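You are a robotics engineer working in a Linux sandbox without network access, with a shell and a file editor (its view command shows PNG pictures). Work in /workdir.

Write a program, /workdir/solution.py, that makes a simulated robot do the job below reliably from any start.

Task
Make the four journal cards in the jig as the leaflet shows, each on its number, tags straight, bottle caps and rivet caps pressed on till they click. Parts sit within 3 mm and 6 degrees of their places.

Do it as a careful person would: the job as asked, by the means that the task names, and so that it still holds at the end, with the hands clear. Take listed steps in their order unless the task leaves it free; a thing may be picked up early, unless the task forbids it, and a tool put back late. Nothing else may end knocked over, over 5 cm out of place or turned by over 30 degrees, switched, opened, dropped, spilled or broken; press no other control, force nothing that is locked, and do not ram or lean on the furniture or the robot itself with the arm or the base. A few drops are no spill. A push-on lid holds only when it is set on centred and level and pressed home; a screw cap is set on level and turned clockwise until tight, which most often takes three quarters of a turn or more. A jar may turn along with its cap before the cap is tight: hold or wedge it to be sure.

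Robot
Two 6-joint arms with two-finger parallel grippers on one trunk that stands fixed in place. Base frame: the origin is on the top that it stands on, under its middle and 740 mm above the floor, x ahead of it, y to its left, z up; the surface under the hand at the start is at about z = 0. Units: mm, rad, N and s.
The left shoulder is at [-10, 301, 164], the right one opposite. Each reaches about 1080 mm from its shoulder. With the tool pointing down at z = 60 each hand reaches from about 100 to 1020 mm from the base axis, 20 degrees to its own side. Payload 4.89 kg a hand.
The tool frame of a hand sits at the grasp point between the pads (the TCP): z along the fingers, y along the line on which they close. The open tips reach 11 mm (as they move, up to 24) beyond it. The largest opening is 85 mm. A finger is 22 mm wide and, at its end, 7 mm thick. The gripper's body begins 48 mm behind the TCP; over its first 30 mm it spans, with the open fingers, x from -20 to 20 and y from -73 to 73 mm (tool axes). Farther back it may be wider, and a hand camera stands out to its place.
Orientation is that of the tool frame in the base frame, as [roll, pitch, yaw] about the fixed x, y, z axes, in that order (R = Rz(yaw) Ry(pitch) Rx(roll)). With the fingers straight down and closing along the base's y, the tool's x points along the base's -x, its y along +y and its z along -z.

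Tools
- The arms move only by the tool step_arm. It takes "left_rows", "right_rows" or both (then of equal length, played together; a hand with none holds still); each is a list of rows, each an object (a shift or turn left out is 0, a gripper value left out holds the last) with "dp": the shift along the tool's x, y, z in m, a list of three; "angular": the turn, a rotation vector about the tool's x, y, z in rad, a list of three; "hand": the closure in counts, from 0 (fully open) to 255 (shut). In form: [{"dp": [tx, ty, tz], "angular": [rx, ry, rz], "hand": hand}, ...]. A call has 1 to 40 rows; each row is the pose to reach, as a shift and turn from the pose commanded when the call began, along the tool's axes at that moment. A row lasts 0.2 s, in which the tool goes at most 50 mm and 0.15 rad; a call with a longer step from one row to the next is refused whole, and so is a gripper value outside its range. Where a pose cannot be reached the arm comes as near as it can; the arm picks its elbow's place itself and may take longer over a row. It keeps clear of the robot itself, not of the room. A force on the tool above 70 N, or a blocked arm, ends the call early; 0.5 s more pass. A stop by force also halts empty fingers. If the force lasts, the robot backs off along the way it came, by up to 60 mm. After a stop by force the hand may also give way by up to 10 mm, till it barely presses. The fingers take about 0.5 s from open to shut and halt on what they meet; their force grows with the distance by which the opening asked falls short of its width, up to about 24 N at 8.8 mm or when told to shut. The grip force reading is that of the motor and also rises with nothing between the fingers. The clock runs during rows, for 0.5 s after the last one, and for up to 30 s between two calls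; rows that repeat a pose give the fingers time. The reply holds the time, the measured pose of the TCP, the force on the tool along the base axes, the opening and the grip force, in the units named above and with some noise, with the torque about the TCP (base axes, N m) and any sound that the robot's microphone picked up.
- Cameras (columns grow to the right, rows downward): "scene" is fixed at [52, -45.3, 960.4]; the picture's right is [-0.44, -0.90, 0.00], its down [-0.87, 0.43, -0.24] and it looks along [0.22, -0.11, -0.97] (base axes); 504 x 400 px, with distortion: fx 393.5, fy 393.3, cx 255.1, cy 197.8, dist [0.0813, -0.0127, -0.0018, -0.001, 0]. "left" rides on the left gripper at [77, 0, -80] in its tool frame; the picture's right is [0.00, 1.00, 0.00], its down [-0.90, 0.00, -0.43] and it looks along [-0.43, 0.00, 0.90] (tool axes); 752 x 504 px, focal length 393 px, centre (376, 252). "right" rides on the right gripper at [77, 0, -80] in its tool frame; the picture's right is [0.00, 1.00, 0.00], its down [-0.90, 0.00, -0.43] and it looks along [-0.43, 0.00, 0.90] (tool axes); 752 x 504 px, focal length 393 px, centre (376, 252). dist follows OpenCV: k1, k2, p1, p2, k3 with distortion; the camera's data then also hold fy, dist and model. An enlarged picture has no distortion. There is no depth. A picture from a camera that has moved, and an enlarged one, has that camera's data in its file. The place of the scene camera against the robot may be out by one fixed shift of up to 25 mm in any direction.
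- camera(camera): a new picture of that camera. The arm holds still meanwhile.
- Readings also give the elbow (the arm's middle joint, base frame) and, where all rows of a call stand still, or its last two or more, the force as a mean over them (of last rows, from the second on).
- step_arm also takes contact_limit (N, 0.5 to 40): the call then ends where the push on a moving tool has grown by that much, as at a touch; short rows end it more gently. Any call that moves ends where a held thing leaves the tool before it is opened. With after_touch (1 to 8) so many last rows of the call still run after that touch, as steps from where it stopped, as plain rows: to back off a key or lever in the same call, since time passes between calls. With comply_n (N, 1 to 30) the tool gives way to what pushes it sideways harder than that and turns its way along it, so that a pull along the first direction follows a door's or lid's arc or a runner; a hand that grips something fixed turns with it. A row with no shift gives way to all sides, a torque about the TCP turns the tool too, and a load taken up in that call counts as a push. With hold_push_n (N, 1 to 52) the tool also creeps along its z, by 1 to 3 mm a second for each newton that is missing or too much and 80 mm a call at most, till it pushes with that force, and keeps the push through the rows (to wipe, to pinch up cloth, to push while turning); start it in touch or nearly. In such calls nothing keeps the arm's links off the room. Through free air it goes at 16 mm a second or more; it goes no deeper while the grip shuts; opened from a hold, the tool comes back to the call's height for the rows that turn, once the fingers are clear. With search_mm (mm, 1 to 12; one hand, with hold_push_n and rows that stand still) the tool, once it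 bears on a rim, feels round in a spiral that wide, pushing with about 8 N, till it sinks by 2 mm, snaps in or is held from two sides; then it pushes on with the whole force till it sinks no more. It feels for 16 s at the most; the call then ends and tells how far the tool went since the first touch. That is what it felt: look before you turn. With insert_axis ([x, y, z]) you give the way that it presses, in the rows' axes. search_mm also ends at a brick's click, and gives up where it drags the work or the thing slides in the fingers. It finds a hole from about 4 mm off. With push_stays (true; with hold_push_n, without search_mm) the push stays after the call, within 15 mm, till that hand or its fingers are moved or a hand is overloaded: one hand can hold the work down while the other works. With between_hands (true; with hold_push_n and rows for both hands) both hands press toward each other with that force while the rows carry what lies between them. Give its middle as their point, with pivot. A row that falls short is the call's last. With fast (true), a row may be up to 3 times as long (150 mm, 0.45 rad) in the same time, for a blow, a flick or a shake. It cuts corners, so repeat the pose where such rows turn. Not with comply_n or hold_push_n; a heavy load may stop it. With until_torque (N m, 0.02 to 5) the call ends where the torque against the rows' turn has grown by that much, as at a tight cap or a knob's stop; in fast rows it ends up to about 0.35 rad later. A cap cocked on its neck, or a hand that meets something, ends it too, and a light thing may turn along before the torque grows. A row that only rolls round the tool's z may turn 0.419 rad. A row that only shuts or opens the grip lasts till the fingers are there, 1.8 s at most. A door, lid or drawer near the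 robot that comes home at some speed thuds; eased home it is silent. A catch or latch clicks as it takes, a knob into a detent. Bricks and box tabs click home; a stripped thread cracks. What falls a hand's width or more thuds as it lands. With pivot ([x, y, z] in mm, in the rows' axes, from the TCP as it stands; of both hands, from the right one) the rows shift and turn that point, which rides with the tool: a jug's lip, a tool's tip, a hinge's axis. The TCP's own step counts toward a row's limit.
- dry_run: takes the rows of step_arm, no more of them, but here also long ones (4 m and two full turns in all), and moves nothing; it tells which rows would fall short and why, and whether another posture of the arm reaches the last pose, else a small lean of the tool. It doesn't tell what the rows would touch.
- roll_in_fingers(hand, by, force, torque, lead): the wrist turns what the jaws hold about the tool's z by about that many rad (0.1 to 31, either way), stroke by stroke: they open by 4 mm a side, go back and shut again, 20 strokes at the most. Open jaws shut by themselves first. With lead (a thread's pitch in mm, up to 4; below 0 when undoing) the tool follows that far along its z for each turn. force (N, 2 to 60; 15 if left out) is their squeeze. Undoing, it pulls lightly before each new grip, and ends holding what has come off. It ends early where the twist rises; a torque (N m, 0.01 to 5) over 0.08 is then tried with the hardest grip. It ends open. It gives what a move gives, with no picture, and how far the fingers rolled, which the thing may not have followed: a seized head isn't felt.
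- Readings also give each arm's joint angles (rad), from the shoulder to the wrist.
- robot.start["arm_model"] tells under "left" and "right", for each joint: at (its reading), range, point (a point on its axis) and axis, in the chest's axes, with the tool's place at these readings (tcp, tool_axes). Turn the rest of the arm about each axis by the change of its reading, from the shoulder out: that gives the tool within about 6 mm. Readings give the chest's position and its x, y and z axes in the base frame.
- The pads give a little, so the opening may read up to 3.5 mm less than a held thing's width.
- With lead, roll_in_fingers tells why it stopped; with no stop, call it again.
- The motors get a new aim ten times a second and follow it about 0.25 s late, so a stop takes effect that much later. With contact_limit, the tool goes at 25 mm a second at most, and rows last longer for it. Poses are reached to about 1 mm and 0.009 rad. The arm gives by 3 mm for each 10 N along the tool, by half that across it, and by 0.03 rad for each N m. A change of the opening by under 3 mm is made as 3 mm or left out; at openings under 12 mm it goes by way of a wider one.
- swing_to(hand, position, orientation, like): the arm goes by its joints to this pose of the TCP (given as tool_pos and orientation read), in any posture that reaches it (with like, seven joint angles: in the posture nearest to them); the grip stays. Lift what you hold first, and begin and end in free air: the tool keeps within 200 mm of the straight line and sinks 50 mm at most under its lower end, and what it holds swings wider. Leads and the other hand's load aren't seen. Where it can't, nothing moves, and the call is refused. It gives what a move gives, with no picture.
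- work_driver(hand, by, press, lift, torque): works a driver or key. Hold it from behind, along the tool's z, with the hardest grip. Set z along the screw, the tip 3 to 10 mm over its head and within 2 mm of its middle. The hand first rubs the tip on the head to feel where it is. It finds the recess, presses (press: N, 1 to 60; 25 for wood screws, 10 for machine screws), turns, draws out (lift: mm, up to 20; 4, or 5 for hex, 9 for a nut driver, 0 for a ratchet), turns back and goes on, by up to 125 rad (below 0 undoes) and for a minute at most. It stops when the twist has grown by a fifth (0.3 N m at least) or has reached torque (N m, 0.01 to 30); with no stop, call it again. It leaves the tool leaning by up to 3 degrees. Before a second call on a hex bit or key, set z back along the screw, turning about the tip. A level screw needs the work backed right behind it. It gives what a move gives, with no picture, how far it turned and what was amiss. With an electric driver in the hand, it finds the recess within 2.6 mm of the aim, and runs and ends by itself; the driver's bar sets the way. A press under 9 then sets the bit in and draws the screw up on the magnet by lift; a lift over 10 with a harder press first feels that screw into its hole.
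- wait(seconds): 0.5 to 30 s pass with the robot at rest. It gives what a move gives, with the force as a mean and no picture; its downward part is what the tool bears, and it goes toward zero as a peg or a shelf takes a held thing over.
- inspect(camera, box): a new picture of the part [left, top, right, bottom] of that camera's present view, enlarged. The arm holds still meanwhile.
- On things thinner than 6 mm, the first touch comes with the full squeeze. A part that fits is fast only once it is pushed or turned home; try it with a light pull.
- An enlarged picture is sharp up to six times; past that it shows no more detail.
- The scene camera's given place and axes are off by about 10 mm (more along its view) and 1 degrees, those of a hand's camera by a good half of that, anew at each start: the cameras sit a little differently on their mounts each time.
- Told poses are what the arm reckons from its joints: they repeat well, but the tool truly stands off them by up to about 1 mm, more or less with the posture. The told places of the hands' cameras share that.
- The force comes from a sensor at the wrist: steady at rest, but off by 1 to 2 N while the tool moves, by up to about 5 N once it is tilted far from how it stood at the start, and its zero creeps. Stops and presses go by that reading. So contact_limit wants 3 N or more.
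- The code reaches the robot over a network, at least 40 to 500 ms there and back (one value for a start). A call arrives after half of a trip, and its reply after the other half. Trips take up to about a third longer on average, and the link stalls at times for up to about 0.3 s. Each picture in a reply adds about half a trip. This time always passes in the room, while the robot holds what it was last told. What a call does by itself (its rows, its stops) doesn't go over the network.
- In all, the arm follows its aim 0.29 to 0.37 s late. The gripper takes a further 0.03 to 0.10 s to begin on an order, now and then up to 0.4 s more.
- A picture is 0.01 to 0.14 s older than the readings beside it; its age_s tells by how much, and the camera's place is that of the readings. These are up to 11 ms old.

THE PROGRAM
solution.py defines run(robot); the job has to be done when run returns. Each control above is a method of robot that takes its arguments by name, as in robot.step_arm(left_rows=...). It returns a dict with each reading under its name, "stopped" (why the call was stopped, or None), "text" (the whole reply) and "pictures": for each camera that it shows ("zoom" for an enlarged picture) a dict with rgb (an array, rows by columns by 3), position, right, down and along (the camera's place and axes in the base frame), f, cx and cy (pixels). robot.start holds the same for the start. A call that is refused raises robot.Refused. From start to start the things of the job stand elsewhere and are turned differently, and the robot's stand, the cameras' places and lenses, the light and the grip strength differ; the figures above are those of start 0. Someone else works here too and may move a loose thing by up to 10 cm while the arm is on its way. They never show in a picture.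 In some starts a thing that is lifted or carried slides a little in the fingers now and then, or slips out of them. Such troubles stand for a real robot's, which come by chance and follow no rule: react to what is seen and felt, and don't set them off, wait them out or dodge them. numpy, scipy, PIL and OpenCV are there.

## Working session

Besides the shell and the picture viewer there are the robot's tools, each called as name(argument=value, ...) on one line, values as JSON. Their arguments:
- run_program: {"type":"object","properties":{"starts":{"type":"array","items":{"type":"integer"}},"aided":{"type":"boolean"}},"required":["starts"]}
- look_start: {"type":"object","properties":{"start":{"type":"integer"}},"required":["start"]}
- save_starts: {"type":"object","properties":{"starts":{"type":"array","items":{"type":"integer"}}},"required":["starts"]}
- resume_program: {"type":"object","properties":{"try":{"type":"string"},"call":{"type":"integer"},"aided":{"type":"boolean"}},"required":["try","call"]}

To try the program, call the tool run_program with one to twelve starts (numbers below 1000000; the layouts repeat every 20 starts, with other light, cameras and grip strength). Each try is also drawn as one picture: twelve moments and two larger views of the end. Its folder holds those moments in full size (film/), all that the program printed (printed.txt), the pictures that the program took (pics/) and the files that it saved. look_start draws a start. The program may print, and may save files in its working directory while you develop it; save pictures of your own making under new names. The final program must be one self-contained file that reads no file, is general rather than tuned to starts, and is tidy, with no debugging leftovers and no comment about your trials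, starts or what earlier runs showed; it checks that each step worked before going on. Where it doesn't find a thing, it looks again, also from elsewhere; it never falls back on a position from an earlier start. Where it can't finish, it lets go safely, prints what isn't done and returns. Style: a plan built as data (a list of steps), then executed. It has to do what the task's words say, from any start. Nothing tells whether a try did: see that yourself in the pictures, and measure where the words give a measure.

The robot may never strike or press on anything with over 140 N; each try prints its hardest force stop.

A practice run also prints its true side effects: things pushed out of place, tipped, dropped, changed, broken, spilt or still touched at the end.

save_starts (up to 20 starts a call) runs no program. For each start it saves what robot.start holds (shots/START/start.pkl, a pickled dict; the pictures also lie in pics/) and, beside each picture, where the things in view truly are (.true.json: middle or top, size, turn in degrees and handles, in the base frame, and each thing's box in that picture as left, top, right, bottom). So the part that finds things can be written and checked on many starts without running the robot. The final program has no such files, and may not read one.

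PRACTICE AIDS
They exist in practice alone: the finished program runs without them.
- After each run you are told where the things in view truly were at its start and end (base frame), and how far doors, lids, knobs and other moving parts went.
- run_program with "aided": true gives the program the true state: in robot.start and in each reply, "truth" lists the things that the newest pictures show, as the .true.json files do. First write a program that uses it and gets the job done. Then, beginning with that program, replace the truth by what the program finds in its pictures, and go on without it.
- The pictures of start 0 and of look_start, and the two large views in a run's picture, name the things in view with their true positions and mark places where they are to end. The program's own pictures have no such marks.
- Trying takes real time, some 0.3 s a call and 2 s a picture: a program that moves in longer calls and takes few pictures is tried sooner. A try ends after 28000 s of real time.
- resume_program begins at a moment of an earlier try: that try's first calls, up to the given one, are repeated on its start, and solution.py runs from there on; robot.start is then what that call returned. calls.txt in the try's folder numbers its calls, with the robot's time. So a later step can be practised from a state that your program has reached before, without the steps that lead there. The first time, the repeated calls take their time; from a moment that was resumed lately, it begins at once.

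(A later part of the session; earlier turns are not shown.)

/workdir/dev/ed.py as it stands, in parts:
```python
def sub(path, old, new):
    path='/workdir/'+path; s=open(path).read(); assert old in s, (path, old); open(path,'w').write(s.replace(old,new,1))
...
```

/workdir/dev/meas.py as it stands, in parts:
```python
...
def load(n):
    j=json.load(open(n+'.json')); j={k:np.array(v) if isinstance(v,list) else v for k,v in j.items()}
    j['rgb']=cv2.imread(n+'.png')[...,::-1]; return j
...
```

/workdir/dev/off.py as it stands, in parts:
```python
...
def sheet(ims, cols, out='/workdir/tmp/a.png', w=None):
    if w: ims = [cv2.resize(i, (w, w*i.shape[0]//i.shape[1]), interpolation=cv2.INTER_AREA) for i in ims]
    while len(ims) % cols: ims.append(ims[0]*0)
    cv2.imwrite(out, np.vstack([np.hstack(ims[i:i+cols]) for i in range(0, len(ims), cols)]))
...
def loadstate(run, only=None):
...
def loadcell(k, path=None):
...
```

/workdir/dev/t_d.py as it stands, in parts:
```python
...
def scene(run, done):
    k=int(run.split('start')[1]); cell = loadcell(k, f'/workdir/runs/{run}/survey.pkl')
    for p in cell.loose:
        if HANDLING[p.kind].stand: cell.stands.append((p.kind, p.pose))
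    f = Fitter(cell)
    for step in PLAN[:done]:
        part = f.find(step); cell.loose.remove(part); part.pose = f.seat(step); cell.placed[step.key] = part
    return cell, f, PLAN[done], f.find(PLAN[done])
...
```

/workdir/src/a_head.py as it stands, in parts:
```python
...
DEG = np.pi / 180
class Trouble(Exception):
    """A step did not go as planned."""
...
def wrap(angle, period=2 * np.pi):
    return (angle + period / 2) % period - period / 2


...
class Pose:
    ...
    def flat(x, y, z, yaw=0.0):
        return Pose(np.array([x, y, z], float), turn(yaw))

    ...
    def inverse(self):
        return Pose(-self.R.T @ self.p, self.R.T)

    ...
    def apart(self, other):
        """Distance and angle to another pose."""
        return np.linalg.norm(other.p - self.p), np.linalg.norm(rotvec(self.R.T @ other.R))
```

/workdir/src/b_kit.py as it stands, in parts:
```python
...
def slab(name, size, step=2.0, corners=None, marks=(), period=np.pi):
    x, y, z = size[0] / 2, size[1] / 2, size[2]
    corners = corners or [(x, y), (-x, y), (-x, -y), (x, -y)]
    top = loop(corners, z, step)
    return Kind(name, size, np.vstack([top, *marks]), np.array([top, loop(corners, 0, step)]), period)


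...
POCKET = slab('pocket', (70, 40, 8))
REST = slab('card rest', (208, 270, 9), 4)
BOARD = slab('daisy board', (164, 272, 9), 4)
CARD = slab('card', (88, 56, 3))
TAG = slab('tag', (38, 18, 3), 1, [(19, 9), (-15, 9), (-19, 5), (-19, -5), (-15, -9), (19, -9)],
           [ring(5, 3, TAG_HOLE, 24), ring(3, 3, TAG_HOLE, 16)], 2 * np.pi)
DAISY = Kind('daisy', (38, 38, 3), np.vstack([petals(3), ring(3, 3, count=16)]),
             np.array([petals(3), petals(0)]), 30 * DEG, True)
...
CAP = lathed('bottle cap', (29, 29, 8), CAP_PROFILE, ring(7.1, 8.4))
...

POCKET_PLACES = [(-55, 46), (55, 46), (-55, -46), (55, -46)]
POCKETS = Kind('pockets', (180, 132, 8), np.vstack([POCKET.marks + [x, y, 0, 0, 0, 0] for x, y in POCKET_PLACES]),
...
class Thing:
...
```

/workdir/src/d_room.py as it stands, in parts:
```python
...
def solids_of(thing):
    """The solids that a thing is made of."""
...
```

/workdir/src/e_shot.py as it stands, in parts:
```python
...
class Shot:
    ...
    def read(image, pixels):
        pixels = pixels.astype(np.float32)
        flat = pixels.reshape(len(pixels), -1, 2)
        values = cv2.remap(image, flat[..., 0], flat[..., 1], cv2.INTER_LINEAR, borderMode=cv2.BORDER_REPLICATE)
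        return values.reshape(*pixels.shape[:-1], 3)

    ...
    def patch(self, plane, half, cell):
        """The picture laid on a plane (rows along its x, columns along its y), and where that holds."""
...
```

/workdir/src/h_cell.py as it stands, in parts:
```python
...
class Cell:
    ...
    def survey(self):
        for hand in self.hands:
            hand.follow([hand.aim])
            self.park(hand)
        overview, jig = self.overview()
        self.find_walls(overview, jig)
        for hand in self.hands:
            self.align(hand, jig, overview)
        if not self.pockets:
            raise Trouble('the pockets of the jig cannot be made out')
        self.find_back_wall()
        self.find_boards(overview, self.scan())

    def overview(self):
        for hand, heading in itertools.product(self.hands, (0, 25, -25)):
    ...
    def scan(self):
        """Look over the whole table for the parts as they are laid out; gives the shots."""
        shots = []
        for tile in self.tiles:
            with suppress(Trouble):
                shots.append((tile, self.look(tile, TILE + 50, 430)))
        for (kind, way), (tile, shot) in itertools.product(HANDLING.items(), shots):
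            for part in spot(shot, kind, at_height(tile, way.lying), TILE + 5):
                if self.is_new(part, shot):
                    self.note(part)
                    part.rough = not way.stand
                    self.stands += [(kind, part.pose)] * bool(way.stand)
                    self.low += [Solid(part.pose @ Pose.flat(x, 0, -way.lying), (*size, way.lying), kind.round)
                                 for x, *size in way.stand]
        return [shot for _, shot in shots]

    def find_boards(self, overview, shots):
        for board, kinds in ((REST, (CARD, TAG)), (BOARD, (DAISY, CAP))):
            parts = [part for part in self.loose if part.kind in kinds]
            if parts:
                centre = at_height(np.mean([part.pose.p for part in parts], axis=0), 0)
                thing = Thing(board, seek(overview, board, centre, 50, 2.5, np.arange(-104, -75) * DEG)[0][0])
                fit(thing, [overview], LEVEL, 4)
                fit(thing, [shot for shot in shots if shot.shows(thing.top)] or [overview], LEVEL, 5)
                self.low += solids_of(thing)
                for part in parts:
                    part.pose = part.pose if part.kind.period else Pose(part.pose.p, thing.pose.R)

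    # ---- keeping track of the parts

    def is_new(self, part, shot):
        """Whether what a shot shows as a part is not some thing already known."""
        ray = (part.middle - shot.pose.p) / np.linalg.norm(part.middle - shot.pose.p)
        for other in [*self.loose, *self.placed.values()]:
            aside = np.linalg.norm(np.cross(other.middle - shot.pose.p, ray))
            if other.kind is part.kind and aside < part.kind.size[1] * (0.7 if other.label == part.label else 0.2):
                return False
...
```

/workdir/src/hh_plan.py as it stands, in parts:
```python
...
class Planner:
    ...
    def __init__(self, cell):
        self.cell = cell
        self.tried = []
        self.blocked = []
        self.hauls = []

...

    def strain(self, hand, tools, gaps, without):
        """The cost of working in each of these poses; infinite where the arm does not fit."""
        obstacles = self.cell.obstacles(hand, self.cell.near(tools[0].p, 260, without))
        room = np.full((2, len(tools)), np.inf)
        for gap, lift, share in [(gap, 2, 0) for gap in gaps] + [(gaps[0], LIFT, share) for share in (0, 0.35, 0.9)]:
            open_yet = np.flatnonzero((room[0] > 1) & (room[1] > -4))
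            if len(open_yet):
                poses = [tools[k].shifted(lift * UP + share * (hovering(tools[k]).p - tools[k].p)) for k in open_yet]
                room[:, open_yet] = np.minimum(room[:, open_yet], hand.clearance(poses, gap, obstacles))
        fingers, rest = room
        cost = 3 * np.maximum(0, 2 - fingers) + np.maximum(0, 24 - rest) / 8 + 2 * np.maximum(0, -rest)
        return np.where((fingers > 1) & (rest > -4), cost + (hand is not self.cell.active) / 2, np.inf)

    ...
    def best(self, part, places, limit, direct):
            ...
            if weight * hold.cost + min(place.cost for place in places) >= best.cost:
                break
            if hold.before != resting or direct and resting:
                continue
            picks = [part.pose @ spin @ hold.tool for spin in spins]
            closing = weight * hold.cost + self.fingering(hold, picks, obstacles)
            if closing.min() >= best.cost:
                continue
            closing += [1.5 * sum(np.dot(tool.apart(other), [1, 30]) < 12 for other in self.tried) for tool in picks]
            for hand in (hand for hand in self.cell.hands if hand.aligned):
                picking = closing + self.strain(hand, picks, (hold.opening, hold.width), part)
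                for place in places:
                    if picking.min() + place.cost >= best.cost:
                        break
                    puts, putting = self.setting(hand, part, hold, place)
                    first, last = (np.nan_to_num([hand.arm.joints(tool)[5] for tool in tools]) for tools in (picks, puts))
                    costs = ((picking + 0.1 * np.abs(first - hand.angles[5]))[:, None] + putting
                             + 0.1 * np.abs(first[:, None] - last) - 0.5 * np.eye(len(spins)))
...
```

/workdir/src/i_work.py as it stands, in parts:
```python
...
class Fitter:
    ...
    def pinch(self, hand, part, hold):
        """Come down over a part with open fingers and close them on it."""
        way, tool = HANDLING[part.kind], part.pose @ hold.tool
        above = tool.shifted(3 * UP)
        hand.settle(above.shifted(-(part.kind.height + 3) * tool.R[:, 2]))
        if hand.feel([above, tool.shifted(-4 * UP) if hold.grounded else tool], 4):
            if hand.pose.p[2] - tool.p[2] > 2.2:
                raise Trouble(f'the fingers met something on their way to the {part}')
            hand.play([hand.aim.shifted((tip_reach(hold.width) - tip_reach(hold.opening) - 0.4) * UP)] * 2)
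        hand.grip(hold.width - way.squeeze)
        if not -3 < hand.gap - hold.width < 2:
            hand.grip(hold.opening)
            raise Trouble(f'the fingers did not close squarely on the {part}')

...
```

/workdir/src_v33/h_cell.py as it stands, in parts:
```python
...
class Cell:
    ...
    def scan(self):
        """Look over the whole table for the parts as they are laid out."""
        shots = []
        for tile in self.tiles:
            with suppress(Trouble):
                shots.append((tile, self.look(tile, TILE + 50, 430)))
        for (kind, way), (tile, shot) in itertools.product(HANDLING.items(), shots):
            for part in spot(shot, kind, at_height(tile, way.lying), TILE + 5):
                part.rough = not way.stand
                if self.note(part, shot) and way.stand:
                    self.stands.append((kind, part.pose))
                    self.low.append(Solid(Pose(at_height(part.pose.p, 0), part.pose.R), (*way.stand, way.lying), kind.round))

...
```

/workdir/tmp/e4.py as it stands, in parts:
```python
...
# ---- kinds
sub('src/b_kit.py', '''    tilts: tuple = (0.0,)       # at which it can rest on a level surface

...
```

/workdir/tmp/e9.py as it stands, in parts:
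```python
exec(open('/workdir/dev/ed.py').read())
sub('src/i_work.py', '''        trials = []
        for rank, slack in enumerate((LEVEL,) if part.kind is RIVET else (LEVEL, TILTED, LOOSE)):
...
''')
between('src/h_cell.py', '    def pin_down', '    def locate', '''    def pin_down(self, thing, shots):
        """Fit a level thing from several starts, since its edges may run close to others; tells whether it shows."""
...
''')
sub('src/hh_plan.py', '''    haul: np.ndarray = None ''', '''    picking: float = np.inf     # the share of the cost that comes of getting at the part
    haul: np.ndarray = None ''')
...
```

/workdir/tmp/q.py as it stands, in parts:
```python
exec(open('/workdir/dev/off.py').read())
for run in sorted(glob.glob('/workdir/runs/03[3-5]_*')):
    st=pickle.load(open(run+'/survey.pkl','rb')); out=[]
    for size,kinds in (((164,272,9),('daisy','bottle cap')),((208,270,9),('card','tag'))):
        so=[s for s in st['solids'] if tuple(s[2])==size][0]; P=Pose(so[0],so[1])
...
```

```bash
cd /workdir && cat dev/off.py && cat dev/dbg.py && ls dev tmp | head -100 && cat build.sh
```

```text
import glob, json, pickle, sys, time
exec(''.join(open(f).read() for f in sorted(glob.glob('/workdir/src/*.py'))))
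np.set_printoptions(precision=2, suppress=True, linewidth=200)
class FakeRobot:
    def __init__(s, k=0): s.start = pickle.load(open(f'/workdir/shots/{k%40}/start.pkl', 'rb'))
def loadshot(name, gap=85, hand=None, correction=None):
    name = name.replace('.png', '')
    j = json.load(open(name+'.json')); j['rgb'] = cv2.imread(name+'.png')[..., ::-1]
    hand = hand or Hand(FakeRobot(), 'left'); hand.gap = gap
    if correction is not None: hand.correction = correction
    s = Shot(j, hand, []); s.blockers = hand.blockers(s.told @ CAMERA_MOUNT.inverse()); return s
def canvas(shot, k=1, gamma=1.0):
    im = (255*(shot.rgb[..., ::-1]/255)**gamma).astype(np.uint8)
    return cv2.resize(im, None, fx=k, fy=k, interpolation=cv2.INTER_CUBIC)
def dots(im, shot, P, col=(0, 255, 0), k=1, r=1):
    for u, v in (shot.project(np.reshape(P, (-1, 3)))+.5)*k-.5: cv2.circle(im, (int(round(u)), int(round(v))), r, col, -1)
def draw(im, shot, thing, col=(0, 255, 0), k=1, r=0):
    P = thing.pose @ shot.outline(thing.kind, thing.pose)[:, :3]; ok = shot.shows(P)
    dots(im, shot, P[ok], col, k, r); dots(im, shot, P[~ok], (0, 0, 255), k, r)
def sheet(ims, cols, out='/workdir/tmp/a.png', w=None):
    if w: ims = [cv2.resize(i, (w, w*i.shape[0]//i.shape[1]), interpolation=cv2.INTER_AREA) for i in ims]
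    while len(ims) % cols: ims.append(ims[0]*0)
    cv2.imwrite(out, np.vstack([np.hstack(ims[i:i+cols]) for i in range(0, len(ims), cols)]))
CAL0 = nudge(np.array([-0.61, -1.56, -8.94, 0.00336, 0.00439, 0.00723]))
def loadstate(run, only=None):
    st = pickle.load(open(f'/workdir/runs/{run}/state.pkl', 'rb'))
    hands = {s: Hand(FakeRobot(int(run.split('start')[1])), s) for s in ('left', 'right')}
    for s, h in hands.items(): h.correction = Pose(*st['cal'][s][:2]); h.white = st['cal'][s][2]; h.gap = 85
    shots = []
    files = sorted(glob.glob(f'/workdir/runs/{run}/pics/*_zoom.png'), key=lambda f: int(f.split('/')[-1].split('_')[0]))
    st['files'] = files
    for k, d in enumerate(st['shots']):
        if only is not None and k not in only: shots.append(None); continue
        if d['rgb'] is None: d['rgb'] = cv2.imread(files[k])[..., ::-1]
        p, R = d['told']; h = hands[d['side']]; h.gap = d.get('gap', 85)
        s = Shot(dict(rgb=d['rgb'], position=p, right=R[:, 0], down=R[:, 1], along=R[:, 2], f=d['f'], cx=d['middle'][0]+.5, cy=d['middle'][1]+.5), h, [])
        s.blockers = h.blockers(s.told @ CAMERA_MOUNT.inverse()); shots.append(s)
    return st, hands, shots
def drawsolid(im, s, so, col=(255, 0, 255), k=1):
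    p, R, size, _ = so; P = Pose(p, R); h = np.array(size, float)/2
    if max(size) > 1000: return
    c = loop([(h[0], h[1]), (-h[0], h[1]), (-h[0], -h[1]), (h[0], -h[1])], size[2], 4)[:, :3]
    dots(im, s, P @ c, col, k, 0)
KINDS = {k.name: k for k in (CARD, TAG, DAISY, CAP, RIVET, POCKET)}
def loadcell(k, path=None):
    st = pickle.load(open(path or f"/workdir/runs/{'019' if k < 12 else '020'}_start{k}/survey.pkl", 'rb'))
    cell = Cell(FakeRobot(k))
    solids = [Solid(Pose(p, R), size, r) for p, R, size, r in st['solids']]
    cell.tall, cell.low, cell.tiles = solids[:st['ntall']], solids[st['ntall']:], st['tiles']
    if path is None: cell.tall = (list(MAST) if isinstance(MAST, (list, tuple)) else [MAST]) + cell.tall[1:]
    if path is None: cell.tall[-1].pose.p[1] += 80
    for n, p, R, label in st['things']:
        t = Thing(KINDS[n], Pose(p, R), label)
        if n == 'rivet cap' and path is None: t.pose.p[2] = max(s.pose.p[2]+s.size[2] for s in cell.low if s.size[0] > 100 and (np.abs(s.pose.inverse() @ p)[:2] < np.array(s.size[:2])/2).all())
        if n == 'pocket': cell.pockets[label] = t
        else: cell.loose.append(t)
    for h in cell.hands:
        h.aligned = True; h.aim = h.pose = h.home; h.angles = h.arm.joints(h.home)
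    return cell
def show(g, part):
    if g.hand is None: return None
    t = part.pose @ g.hold.tool
    return f"{g.cost:.1f} {g.hand.side} lean {180-t.tilt/DEG:.0f} cam {'up' if t.R[2,0]>0 else 'down'} yaw {t.yaw/DEG:.0f} x {g.hold.tool.p[0]:.0f} open {g.hold.opening:.0f} depth {-tips_below(t, g.hold.width, part.pose.p[2]):.1f} {'direct' if g.goal else 'HAUL %s' % g.haul if g.haul is not None else 'RELAY %d>%d' % (g.hold.before/DEG, g.hold.after/DEG)}"
def fixcell(cell, k):
    l = cell.tall[len(MAST)+1]; l.size = (l.size[0], 424, l.size[2])
    cell.tall[len(MAST)].pose.p[1] -= WALL_GAP
    b = cell.tall[len(MAST)+2]; b.pose.p[0] = 726 + b.size[0]/2
    for p in cell.loose:
        if HANDLING[p.kind].stand: cell.stands.append((p.kind, p.pose))
    for kk, x, y in ((4,273,-435),(13,287,-638),(15,225,-402),(17,244,-420),(19,249,-427)):
        cell.loose = [p for p in cell.loose if not (kk == k and p.kind is RIVET and np.hypot(p.pose.p[0]-x, p.pose.p[1]-y) < 5)]
    if k == 15: cell.loose.append(Thing(RIVET, Pose.flat(612,-435,0)))
    for p in cell.loose:
        if k == 7 and np.hypot(p.pose.p[0]-445, p.pose.p[1]+522) < 5: p.pose.p[1] = -525
        for kk, x, y in ((2,431,-503),(19,511,-418)):
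            if kk == k and np.hypot(p.pose.p[0]-x, p.pose.p[1]-y) < 5: p.pose = p.pose @ RIVET.stance(np.pi)

import pickle, time, traceback, sys
_run = run
INJECT = {}; BUDGET = (1900, 3000)
def run(robot):
    np.set_printoptions(precision=2, suppress=True, linewidth=200)
    log = open('log.txt', 'w'); G = globals(); state = dict(n=0, t=0, cell=None, truth=None); shots = []; known = {}
    def say(*a): print(f"[{state['n']} {state['t']:.0f}s]", *a, file=log, flush=True)
    def fmt(P): return f'{P.p} yaw {P.yaw/DEG:.1f} tilt {np.arccos(np.clip(P.R[2, 2], -1, 1))/DEG:.1f}'
    def tfmt(t): return f"{t['name']} {t['centre']} yaw {t['yaw']} tilt {t.get('tilt')}"
    def truth_near(p, name=''):
        ts = [t for t in state['truth'] or [] if 'centre' in t and name.split()[0] in t['name']]
        return ' TRUE ' + tfmt(min(ts, key=lambda t: np.linalg.norm(t['centre'] - p))) if ts else ''
    class Spy:
        start, Refused = robot.start, robot.Refused
        def step_arm(s, **k):
            if state['n'] > BUDGET[0] or time.time() - t > BUDGET[1]: raise SystemError('budget')
            h = state['cell'].active; key = f'{h.side}_rows'
            if state.get('fuse') is not None and h.load and key in k and 'contact_limit' not in k:
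                if state['fuse'] < len(k[key]):
                    rows = k[key][:state['fuse'] + 1]; way = HANDLING[h.load.kind]; state['fuse'] = None
                    rows[max(0, len(rows) - 2)]['hand'] = int(255 * (1 - (h.hold.width + 5) / OPEN))
                    robot.step_arm(**{key: rows}); state['n'] += 2
                    r = robot.step_arm(**{key: [dict(hand=int(255 * (1 - (h.hold.width - way.squeeze) / OPEN)))] * 2})
                    say('   INJECTED drop of', h.load, 'at', r[f'{h.side}_tool_pos'], r.get('heard', '')); state['fresh'] = h.load.kind.name
                    return {**r, 'stopped': 'injected'}
                state['fuse'] -= len(k[key])
            r = robot.step_arm(**k); state['n'] += 1; state['t'] = r['time_s']
            if r['stopped'] and 'as much as was asked' not in r['stopped']: say('   STOP', r['stopped'][:200])
            if r.get('heard'): say('   heard', r['heard'])
            for l in r['text'].split('\n'):
                if 'out of reach' in l: say('   ', l[:220])
            return r
        def inspect(s, **k):
            state['n'] += 1; r = robot.inspect(**k); state['truth'] = r.get('truth')
            if state.get('fresh'):
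                p = state['cell'].active.pose.p
                for x in state['truth'] or []:
                    if state['fresh'].split()[0] in x['name'] and 'centre' in x and x['centre'] != known.get(tuple(x['centre'])): say('   LANDED', tfmt(x), x['foot_top_z'])
                state['fresh'] = None
            for x in state['truth'] or []:
                if 'centre' in x: known[tuple(x['centre'])] = x['centre']
            return r
        def __getattr__(s, name):
            def call(**k):
                state['n'] += 1; return getattr(robot, name)(**k)
            return call
    def wrapm(owner, name, after=None, before=None):
        if owner is not None and not hasattr(owner, name): return
        old = G[name] if owner is None else getattr(owner, name)
        def new(*a, **k):
            b = before(*a, **k) if before else None
            r = old(*a, **k)
            if after: after(r, b, *a, **k)
            return r
        G.__setitem__(name, new) if owner is None else setattr(owner, name, new)
    def init(s, *a):
        Exception.__init__(s, *a); h = state['cell'].active; say('!! TROUBLE', type(s).__name__, *a, '| gap', h.gap, 'at', h.pose.p); state['troubles'] = state.get('troubles', 0) + 1
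    Trouble.__init__ = init
    def keep(s, b, h, *a):
        s.index = len(shots)
        shots.append(dict(rgb=None, told=(s.told.p, s.told.R), f=s.focal, middle=s.middle, side=h.side, gap=h.gap, tool=(h.pose.p, h.pose.R),
                          load=h.load and (h.load.kind.name, h.carried.p, h.carried.R), n=state['n'], truth=state['truth']))
    wrapm(Hand, 'shoot', keep)
    fits = []
    def onfit(r, b, t, sh, slack, *a):
        state['fit'] = r; fits.append((t.kind.name, [s.index for s in sh], slack, t.pose.p, t.pose.R, r, sys._getframe(2).f_code.co_name))
    wrapm(None, 'fit', onfit)
    def dump(name):
        c = state['cell']
        pickle.dump(dict(shots=shots, fits=fits, cal={h.side: (h.correction.p, h.correction.R, h.white) for h in c.hands}, tiles=c.tiles, ntall=len(c.tall),
                         things=[(t.kind.name, t.pose.p, t.pose.R, t.label) for t in c.loose + list(c.pockets.values()) + list(c.placed.values())],
                         solids=[(s.pose.p, s.pose.R, s.size, s.round) for s in c.tall + c.low]), open(name, 'wb'))
    wrapm(Cell, '__init__', lambda r, b, c, *a: state.update(cell=c))
    wrapm(Cell, 'align', lambda r, b, c, h, j, o: say('align', h.side, h.aligned, h.correction.p, rotvec(h.correction.R)*1000, fmt(j.pose)))
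    wrapm(Cell, 'survey', lambda r, b, c: (dump('survey.pkl'), say('survey', [sum(p.kind is k for p in c.loose) for k in HANDLING], [p.pose.p[:2].round().tolist() for p in c.loose if p.kind is RIVET])))
    wrapm(Cell, 'search', lambda r, b, *a, **k: say('  search found', r, fmt(r.pose), truth_near(r.pose.p, r.kind.name), 'shot', len(shots)-1) if r else say('  search failed'))
    wrapm(Cell, 'locate', lambda r, b, c, p, s: say('  locate', r, p, fmt(p.pose), 'was', b.p, 'shares', sorted([round(float(f[5]), 2) for f in fits[b.k:]])[::-1][:3], len(fits) - b.k, 'shots', [x.index for x in s], truth_near(p.pose.p, p.kind.name)),
          lambda c, p, s: (lambda P: (setattr(P, 'k', len(fits)), P)[1])(Pose(p.pose.p, p.pose.R)))
    wrapm(Fitter, 'perform', lambda r, b, f, s: r and say('== FAILED', s, r), lambda f, s: say('==', s, 'review' * s.review))
    def chosen(g, b, pl, part, seat):
        t = part.pose @ g.hold.tool
        say('  choose', g.hand.side, f"cost {g.cost:.1f} lean {180-t.tilt/DEG:.0f} cam {'up' if t.R[2,0]>0 else 'down'} yaw {t.yaw/DEG:.0f} depth {-tips_below(t, g.hold.width, part.pose.p[2]):.1f} at {g.hold.tool.p[0]:.0f} open {g.hold.opening:.0f}",
            'grounded' * g.hold.grounded, 'direct' if g.goal else f'HAUL {g.haul}' if g.haul is not None else f'RELAY {g.hold.before/DEG:.0f}>{g.hold.after/DEG:.0f}', part.pose.p, f'cpu {time.process_time()-b:.1f}')
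    wrapm(Planner, 'choose', chosen, lambda *a: time.process_time())
    wrapm(Planner, 'landing', lambda r, b, pl, h, s: say('  landing', fmt(r @ h.hold.tool.inverse())))
    wrapm(Fitter, 'pinch', lambda r, b, f, h, *a: say('  pinched gap', h.gap))
    wrapm(Fitter, 'drag', lambda r, b, f, p, g: say('  dragged', g.haul, 'to', p.pose.p))
    wrapm(Cell, 'pin_down', lambda r, b, c, t, s: say('  base', t, fmt(t.pose), 'moved', t.pose.p - b.p, 'share', round(float(r), 2), 'shots', [x.index for x in s]), lambda c, t, s: t.pose)
    wrapm(Cell, 'find_back_wall', lambda r, b, c: say('back wall', c.tall[len(MAST)+2].pose.p[0] - c.tall[len(MAST)+2].size[0]/2, 'side', c.tall[len(MAST)].pose @ [-200, 0, 0], 'leaflet', c.tall[len(MAST)+1].pose @ [-LEAFLET_LENGTH/2, 0, 10], 'shot', len(shots)-1))
    def gauged(r, b, f, h, shot):
        say('  gauge d_tool', h.pose.R.T @ (h.carried.p - b.p), 'rot', h.pose.R.T @ rotvec(h.carried.R @ b.R.T)/DEG, 'shares', [round(float(x[5]), 2) for x in fits[b.k:]], 'shot', shot.index, 'carried', fmt(h.carried), truth_near(h.carried.p, h.load.kind.name))
    wrapm(Fitter, 'gauge', gauged, lambda f, h, s: (lambda P: (setattr(P, 'k', len(fits)), P)[1])(h.carried))
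    wrapm(Hand, 'settle', lambda r, b, h, t, *a: state.update(settled=(h.pose.p - t.p, state['n'] - b)), lambda *a: state['n'])
    wrapm(Hand, 'feel', lambda r, b, h, t, lim, *a: say('  feel', lim, r, 'settled', *state['settled'], 'end', h.pose.p - t[-1].p, 'z', h.pose.p[2], 'F', h.force))
    wrapm(Fitter, 'seated', lambda r, b, f, s, p, *a: np.linalg.norm(f.seat(s).p - p.pose.p) < 25 and say('  seated', r, fmt(f.seat(s).inverse() @ p.pose), 'share', round(float(state['fit']), 2), 'shot', len(shots)-1, truth_near(p.pose.p, p.kind.name)))
    dice, done = np.random.default_rng(), set()
    def arm(r, b, f, part, grasp):
        key = state['step'].key; state['fuse'] = None
        if key not in done and dice.random() < INJECT.get(part.kind.name, 0): state['fuse'] = int(dice.integers(0, 20))
        done.add(key)
    wrapm(Fitter, 'take', arm); wrapm(Fitter, 'advance', None, lambda f, s: state.update(step=s, fuse=None))
    t = time.time()
    try:
        _run(Spy())
        if 'truth' in robot.start:
            c = state['cell']; c.viewpoints = []; mid = np.mean([p.pose.p for p in c.pockets.values()], axis=0)
            s = c.look(mid, np.array([90, 110]), 330); c.park(c.active)
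            for x in state['truth']:
                if 'centre' in x and np.abs(x['centre'] - mid)[:2].max() < 125: say('END', tfmt(x), x['foot_top_z'])
    except SystemError: say('BUDGET EXCEEDED'); print('budget exceeded')
    except Exception: say(traceback.format_exc()); raise
    finally:
        dump('state.pkl')
        print('troubles', state.get('troubles', 0), 'real', round(time.time()-t))
dev:
base.py
cal1.py
crop.py
dbg.py
dbg_survey.py
e1.py
e2.py
e3.py
e4.py
e5.py
e6.py
e7.py
e8.py
e9.py
ed.py
f.sh
kin.py
meas.py
mont.py
off.py
stats.py
sum.py
t1.py
t2.py
t_cal.py
t_d.py
t_dry.py
t_g.py
t_g2.py
t_h.py
t_hard.py
t_ink.py
t_kin.py
t_l.py
t_m.py
t_map.py
t_mast.py
t_mast2.py
t_n.py
t_parts.py
t_plan.py
t_r.py
t_riv.py
t_riv2.py
t_room.py
t_scan.py
tr.sh
track.py
v.py
x1.py
x2.py
x3.py
x_head.py

tmp:
a.png
b.png
cal007.npy
capstat.py
dry.pkl
e1.py
e2.py
e3.py
e4.py
e5.py
e6.py
e7.py
e8.py
e9.py
ink.pkl
m0.png
m0.txt
m1.png
m1.txt
m2.png
m2.txt
p0.txt
p1.txt
p2.txt
q.py
riv.pkl
s1.txt
s2.txt
src_019
src_backup_0807
#!/bin/bash
cd /workdir; if [ "$1" = final ]; then cat src/*.py > solution.py; else cat src/*.py dev/dbg.py > solution.py; [ -n "$1" ] && echo "INJECT = $1" >> solution.py; fi; python -c "import solution" && wc -l solution.py
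```

View /workdir/start0/pics/000_scene.png

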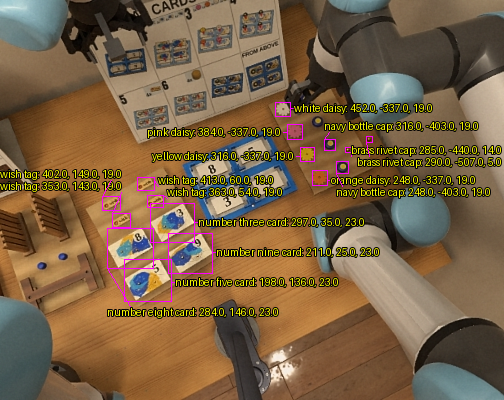

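```bash
cd /workdir && ls runs | tail -30 | tr '\n' ' ' && cat > tmp/b1.py <<'E'
exec(open('/workdir/dev/off.py').read())
ims=[]
for run in sys.argv[1:]:
    sv = pickle.load(open(f'/workdir/runs/{run}/survey.pkl','rb'))
    n = len(sv['shots'])
    st, hands, shots = loadstate(run, set(range(n)))
    D = np.array([p for nme,p,R,l in sv['things'] if nme=='daisy']); C = np.array([p for nme,p,R,l in sv['things'] if nme=='bottle cap'])
    u = np.linalg.svd(D-D.mean(0))[2][0]; u = u*np.sign(u[0]); yaw = np.arctan2(u[1],u[0]) - np.pi/2
    P = Pose.flat(*D.mean(0)[:2], 9, yaw)
    print(run, yaw/DEG, (P.inverse()@D)[:, :2].round(1).tolist(), (P.inverse()@C)[:, :2].round(1).tolist())
    P = P @ Pose.flat(58,0,0)
    best = sorted(shots[:n], key=lambda s: -s.patch(P,(110,160),4)[1].mean())
    for s in best[:2]:
        im, free = s.patch(P,(110,160),0.66)
        im = im[...,::-1].astype(np.uint8).copy()
        for x in (-85.5,85.5):
            for y in (-137.5,137.5): cv2.circle(im,(int((y+160)/.66),int((x+110)/.66)),2,(0,255,0),-1)
        ims.append(im)
sheet(ims,2)
E
python tmp/b1.py 035_start19 035_start5 035_start8
```

```text
033_start11 033_start14 033_start17 033_start5 033_start8 033_start9 034_start10 034_start12 034_start13 034_start15 034_start16 034_start18 034_start19 034_start2 034_start3 034_start4 034_start6 034_start7 035_start0 035_start1 035_start10 035_start11 035_start14 035_start17 035_start18 035_start19 035_start5 035_start6 035_start8 035_start9 035_start19 -90.75586900703057 [[-0.0, -101.8], [0.0, 102.0], [-0.0, 33.9], [0.0, -34.1]] [[66.1, -101.8], [66.1, -34.1], [66.1, 34.0], [66.1, 102.0]]
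035_start5 -84.99895263390623 [[0.0, -101.6], [-0.0, 101.8], [-0.0, -34.1], [0.0, 33.8]] [[66.1, -101.6], [66.0, 101.9], [66.0, -34.2], [66.0, 33.9]]
035_start8 -96.28196427506857 [[-0.1, -33.8], [0.0, -102.0], [-0.0, 101.9], [0.1, 33.9]] [[66.2, -101.9], [66.1, -33.8], [66.1, 34.0], [66.1, 102.0]]
```

View /workdir/tmp/a.png

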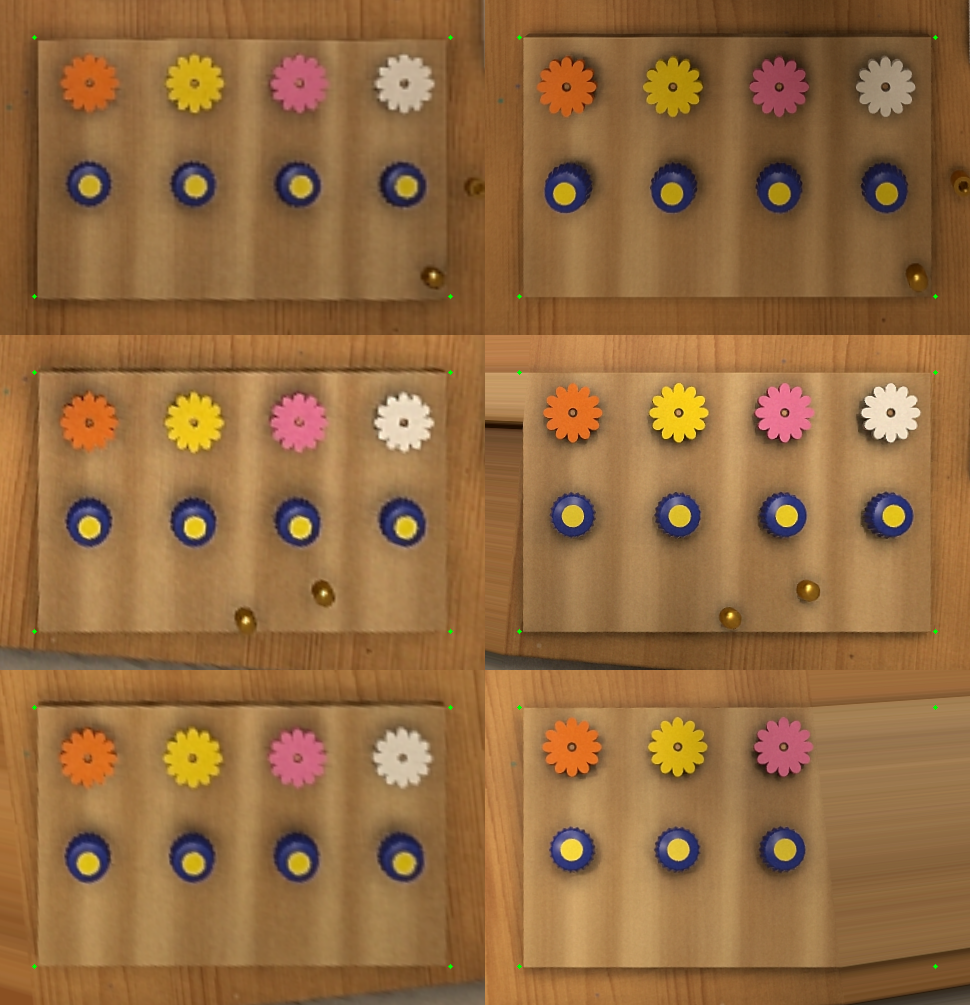

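```bash
cd /workdir && cat > tmp/b2.py <<'E'
exec(open('/workdir/dev/off.py').read())
ims=[]
for run in sys.argv[1:]:
    sv = pickle.load(open(f'/workdir/runs/{run}/survey.pkl','rb'))
    n = len(sv['shots'])
    st, hands, shots = loadstate(run, set(range(n)))
    D = np.array([p for nme,p,R,l in sv['things'] if nme=='card']); C = np.array([p for nme,p,R,l in sv['things'] if nme=='tag'])
    yaws = [Pose(p,R).yaw for nme,p,R,l in sv['things'] if nme in('card','tag')]
    yaw = np.median(wrap(np.array(yaws)+np.pi/2, np.pi))-np.pi/2
    P = Pose.flat(*D.mean(0)[:2], 9, yaw) @ Pose.flat(0,48.7,0)
    print(run, yaw/DEG, np.array(yaws)/DEG, (P.inverse()@D)[:, :2].round(1).tolist(), (P.inverse()@C)[:, :2].round(1).tolist())
    best = sorted(shots[:n], key=lambda s: -s.patch(P,(130,160),4)[1].mean())
    for s in best[:2]:
        im, free = s.patch(P,(130,160),0.7)
        im = im[...,::-1].astype(np.uint8).copy()
        for x in (-104,104):
            for y in (-135,135): cv2.circle(im,(int((y+160)/.7),int((x+130)/.7)),2,(0,255,0),-1)
        ims.append(im)
sheet(ims,2)
E
python tmp/b2.py 035_start19 035_start5 035_start8
```

```text
035_start19 -92.47991933667222 [-92.51 -92.49 -92.52 -92.46 -92.51 -92.47 -92.46 -92.33] [[56.0, -92.0], [-56.1, -91.9], [56.1, -5.5], [-56.0, -5.4]] [[45.1, 62.6], [-45.0, 62.7], [45.2, 112.8], [-44.9, 112.8]]
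035_start5 -95.76526683225784 [-95.77 -95.76 -95.77 -95.76 -95.84 -95.79 -95.67 -95.61] [[56.1, -91.6], [-56.0, -91.6], [56.0, -5.8], [-56.1, -5.8]] [[45.0, 62.2], [-45.1, 62.2], [45.0, 112.3], [-45.1, 112.4]]
035_start8 -94.12468255657438 [-94.11 -94.12 -94.13 -94.11 -94.17 -94.17 -94.2  -94.1 ] [[56.1, -91.7], [-56.0, -91.7], [56.0, -5.7], [-56.1, -5.7]] [[45.0, 62.4], [45.0, 112.3], [-45.1, 62.4], [-45.2, 112.4]]
```

View /workdir/tmp/a.png

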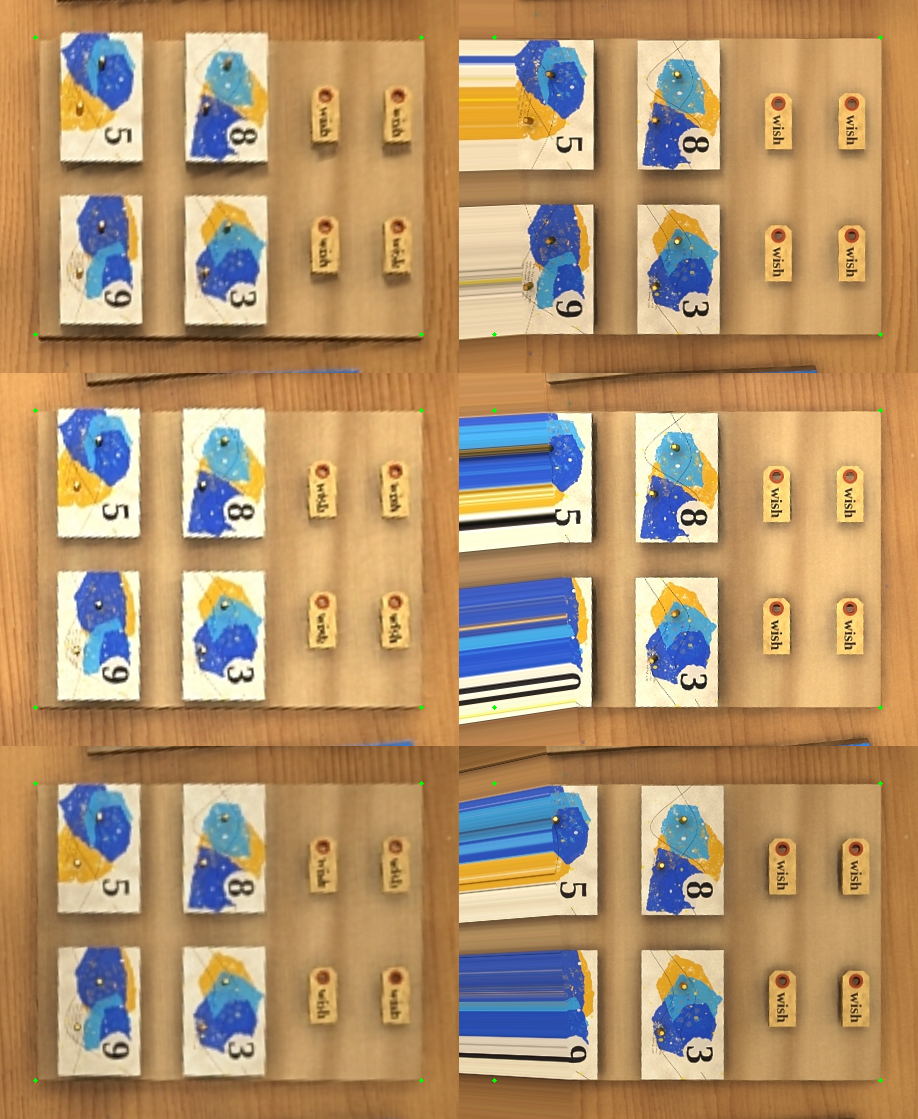

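```bash
cd /workdir && cat dev/ed.py && cat > tmp/e10.py <<'E'
exec(open('/workdir/dev/ed.py').read())
sub('b_kit.py', "REST = slab('card rest', (208, 270, 9), 4)\nBOARD = slab('daisy board', (164, 272, 9), 4)\n",
    "REST = slab('card rest', (208, 268, 9), 4)\nBOARD = slab('daisy board', (171, 270, 9), 4)\n")
sub('b_kit.py', "POCKET_PLACES = [", """STANDS = {REST: {CARD: list(itertools.product((-56, 56), (-92.5, -6.5))),
                 TAG: list(itertools.product((-45, 45), (61.5, 111.5)))},
          BOARD: {DAISY: [(-58, y) for y in (-102, -34, 34, 102)],
                  CAP: [(8, y) for y in (-102, -34, 34, 102)]}}
POCKET_PLACES = [""")
sub('h_cell.py', "        self.find_boards(overview, self.scan())\n", "        self.scan()\n        self.find_boards()\n")
sub('h_cell.py', "for the parts as they are laid out; gives the shots.", "for the parts as they are laid out.")
sub('h_cell.py', "        return [shot for _, shot in shots]\n", "")
s = open('src/h_cell.py').read()
a, b = s.index("    def find_boards("), s.index("    # ---- keeping track of the parts")
s = s[:a] + '''    def find_boards(self):
        """Set out each board in the pose in which most of its stands come under the parts found."""
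        yaws = np.arange(0, 360, 0.25) * DEG
        for board, stands in STANDS.items():
            parts = [part for part in self.loose if part.kind in stands]
            pairs = np.array([(part.pose.p[:2], stand) for part in parts for stand in stands[part.kind]])
            if parts:
                middles = (pairs[:, 0] - np.exp(1j * yaws)[:, None, None] * pairs[:, 1]) @ [1, 1j]
                votes = np.exp(-np.abs(middles[:, None] - middles[..., None]) ** 2 / 9).sum(axis=2)
                best = np.unravel_index(votes.argmax(), votes.shape)
                pose = Pose.flat(middles[best].real, middles[best].imag, 0, yaws[best[0]])
                self.low += solids_of(Thing(board, pose))
                for part in parts:
                    part.pose = part.pose if part.kind.period else Pose(part.pose.p, pose.R)

''' + s[b:]
open('src/h_cell.py', 'w').write(s)
sub('hh_plan.py', "        self.tried = []\n", "        self.tried = []\n        self.bumped = []\n")
sub('hh_plan.py', "            closing += [1.5 * sum(np.dot(tool.apart(other), [1, 30]) < 12 for other in self.tried) for tool in picks]\n",
    "            closing += [self.wariness(tool) for tool in picks]\n")
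sub('hh_plan.py', "    def strain(self", '''    def wariness(self, tool):
        """The cost of a pose that is like those tried before, or like those in which the fingers met something."""
        return (1.5 * sum(np.dot(tool.apart(other), [1, 30]) < 12 for other in self.tried)
                + 3 * sum(tool.apart(other)[0] < 15 and abs(tool.R[:, 1] @ other.R[:, 1]) > 0.9 for other in self.bumped))

    def strain(self''')
sub('i_work.py', "                raise Trouble(f'the fingers met something", "                self.planner.bumped.append(tool)\n                raise Trouble(f'the fingers met something")
E
python tmp/e10.py && cat > tmp/b3.py <<'E'
exec(open('/workdir/dev/off.py').read())
for f in sorted(glob.glob('/workdir/runs/03[345]_*/survey.pkl'))[::2]:
    k = int(f.split('start')[1].split('/')[0]); cell = loadcell(k, f)
    old = [s for s in cell.low if s.size[2]==9 and s.size[0]>150]
    cell.low = []; t=time.time(); cell.find_boards()
    print(f.split('/')[-2], [((o.pose.inverse()@n.pose).p[:2].round(1).tolist(), round((o.pose.inverse()@n.pose).yaw/DEG,1)) for o,n in zip(old, cell.low)], round(time.time()-t,2))
E
python tmp/b3.py
```

```text
def sub(path, old, new):
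    path='/workdir/'+path; s=open(path).read(); assert old in s, (path, old); open(path,'w').write(s.replace(old,new,1))
def between(path, a, b, new):
    path='/workdir/'+path; s=open(path).read(); i=s.index(a); j=s.index(b,i) if b else len(s); open(path,'w').write(s[:i]+new+s[j:])Traceback (most recent call last):
  File "/workdir/tmp/e10.py", line 2, in <module>
    sub('b_kit.py', "REST = slab('card rest', (208, 270, 9), 4)\nBOARD = slab('daisy board', (164, 272, 9), 4)\n",
    ~~~^^^^^^^^^^^^^^^^^^^^^^^^^^^^^^^^^^^^^^^^^^^^^^^^^^^^^^^^^^^^^^^^^^^^^^^^^^^^^^^^^^^^^^^^^^^^^^^^^^^^^^^^^^^
        "REST = slab('card rest', (208, 268, 9), 4)\nBOARD = slab('daisy board', (171, 270, 9), 4)\n")
        ^^^^^^^^^^^^^^^^^^^^^^^^^^^^^^^^^^^^^^^^^^^^^^^^^^^^^^^^^^^^^^^^^^^^^^^^^^^^^^^^^^^^^^^^^^^^^^
  File "<string>", line 2, in sub
FileNotFoundError: [Errno 2] No such file or directory: '/workdir/b_kit.py'
python3.13: can't open file '/workdir/tmp/b3.py': [Errno 2] No such file or directory
```

```bash
cd /workdir && sed -i "s/^sub('/sub('src\//" tmp/e10.py && python tmp/e10.py && cat > tmp/b3.py <<'E'
exec(open('/workdir/dev/off.py').read())
for f in sorted(glob.glob('/workdir/runs/03[345]_*/survey.pkl'))[::2]:
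    k = int(f.split('start')[1].split('/')[0]); cell = loadcell(k, f)
    old = [s for s in cell.low if s.size[2]==9 and s.size[0]>150]
    cell.low = []; t=time.time(); cell.find_boards()
    print(f.split('/')[-2], [((o.pose.inverse()@n.pose).p[:2].round(1).tolist(), round((o.pose.inverse()@n.pose).yaw/DEG,1)) for o,n in zip(old, cell.low)], round(time.time()-t,2))
E
python tmp/b3.py | sed 's/np.float64//g'
```

```text
033_start0 [([0.2, -0.4], (-0.3)), ([-3.0, -0.6], (-0.1))] 0.05
033_start11 [([-0.3, -0.7], (-0.3)), ([3.9, -1.6], (-0.1))] 0.03
033_start17 [([3.9, 2.9], (2.4)), ([-3.5, -1.7], (0.0))] 0.03
033_start8 [([-0.1, 0.2], (-0.3)), ([3.9, -1.0], (0.0))] 0.03
034_start10 [([0.2, 1.2], (0.0)), ([3.7, 1.4], (-0.0))] 0.03
034_start13 [([0.6, 1.2], (-0.0)), ([-0.1, -0.1], (1.6))] 0.03
034_start16 [([0.6, 0.6], (0.1)), ([0.6, -0.8], (-1.6))] 0.03
034_start19 [([-0.2, 1.0], (0.1)), ([-3.6, -0.3], (1.0))] 0.03
034_start3 [([0.3, 0.8], (-0.2)), ([-3.5, -2.2], (-0.3))] 0.03
034_start6 [([0.5, 0.8], (0.1)), ([-3.4, 1.0], (-0.2))] 0.03
035_start0 [([-0.0, 0.2], (-0.2)), ([-3.3, 2.2], (-0.1))] 0.03
035_start10 [([0.7, 1.1], (0.0)), ([3.8, 1.7], (-0.1))] 0.03
035_start14 [([0.4, 0.9], (0.2)), ([4.0, 1.4], (-0.0))] 0.03
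035_start18 [([0.4, 0.7], (-0.1)), ([-3.5, -1.4], (-0.0))] 0.03
035_start5 [([0.8, -0.0], (0.1)), ([3.7, 1.2], (-0.0))] 0.03
035_start8 [([-0.4, 0.6], (-0.0)), ([-3.5, 1.6], (-0.0))] 0.03
```

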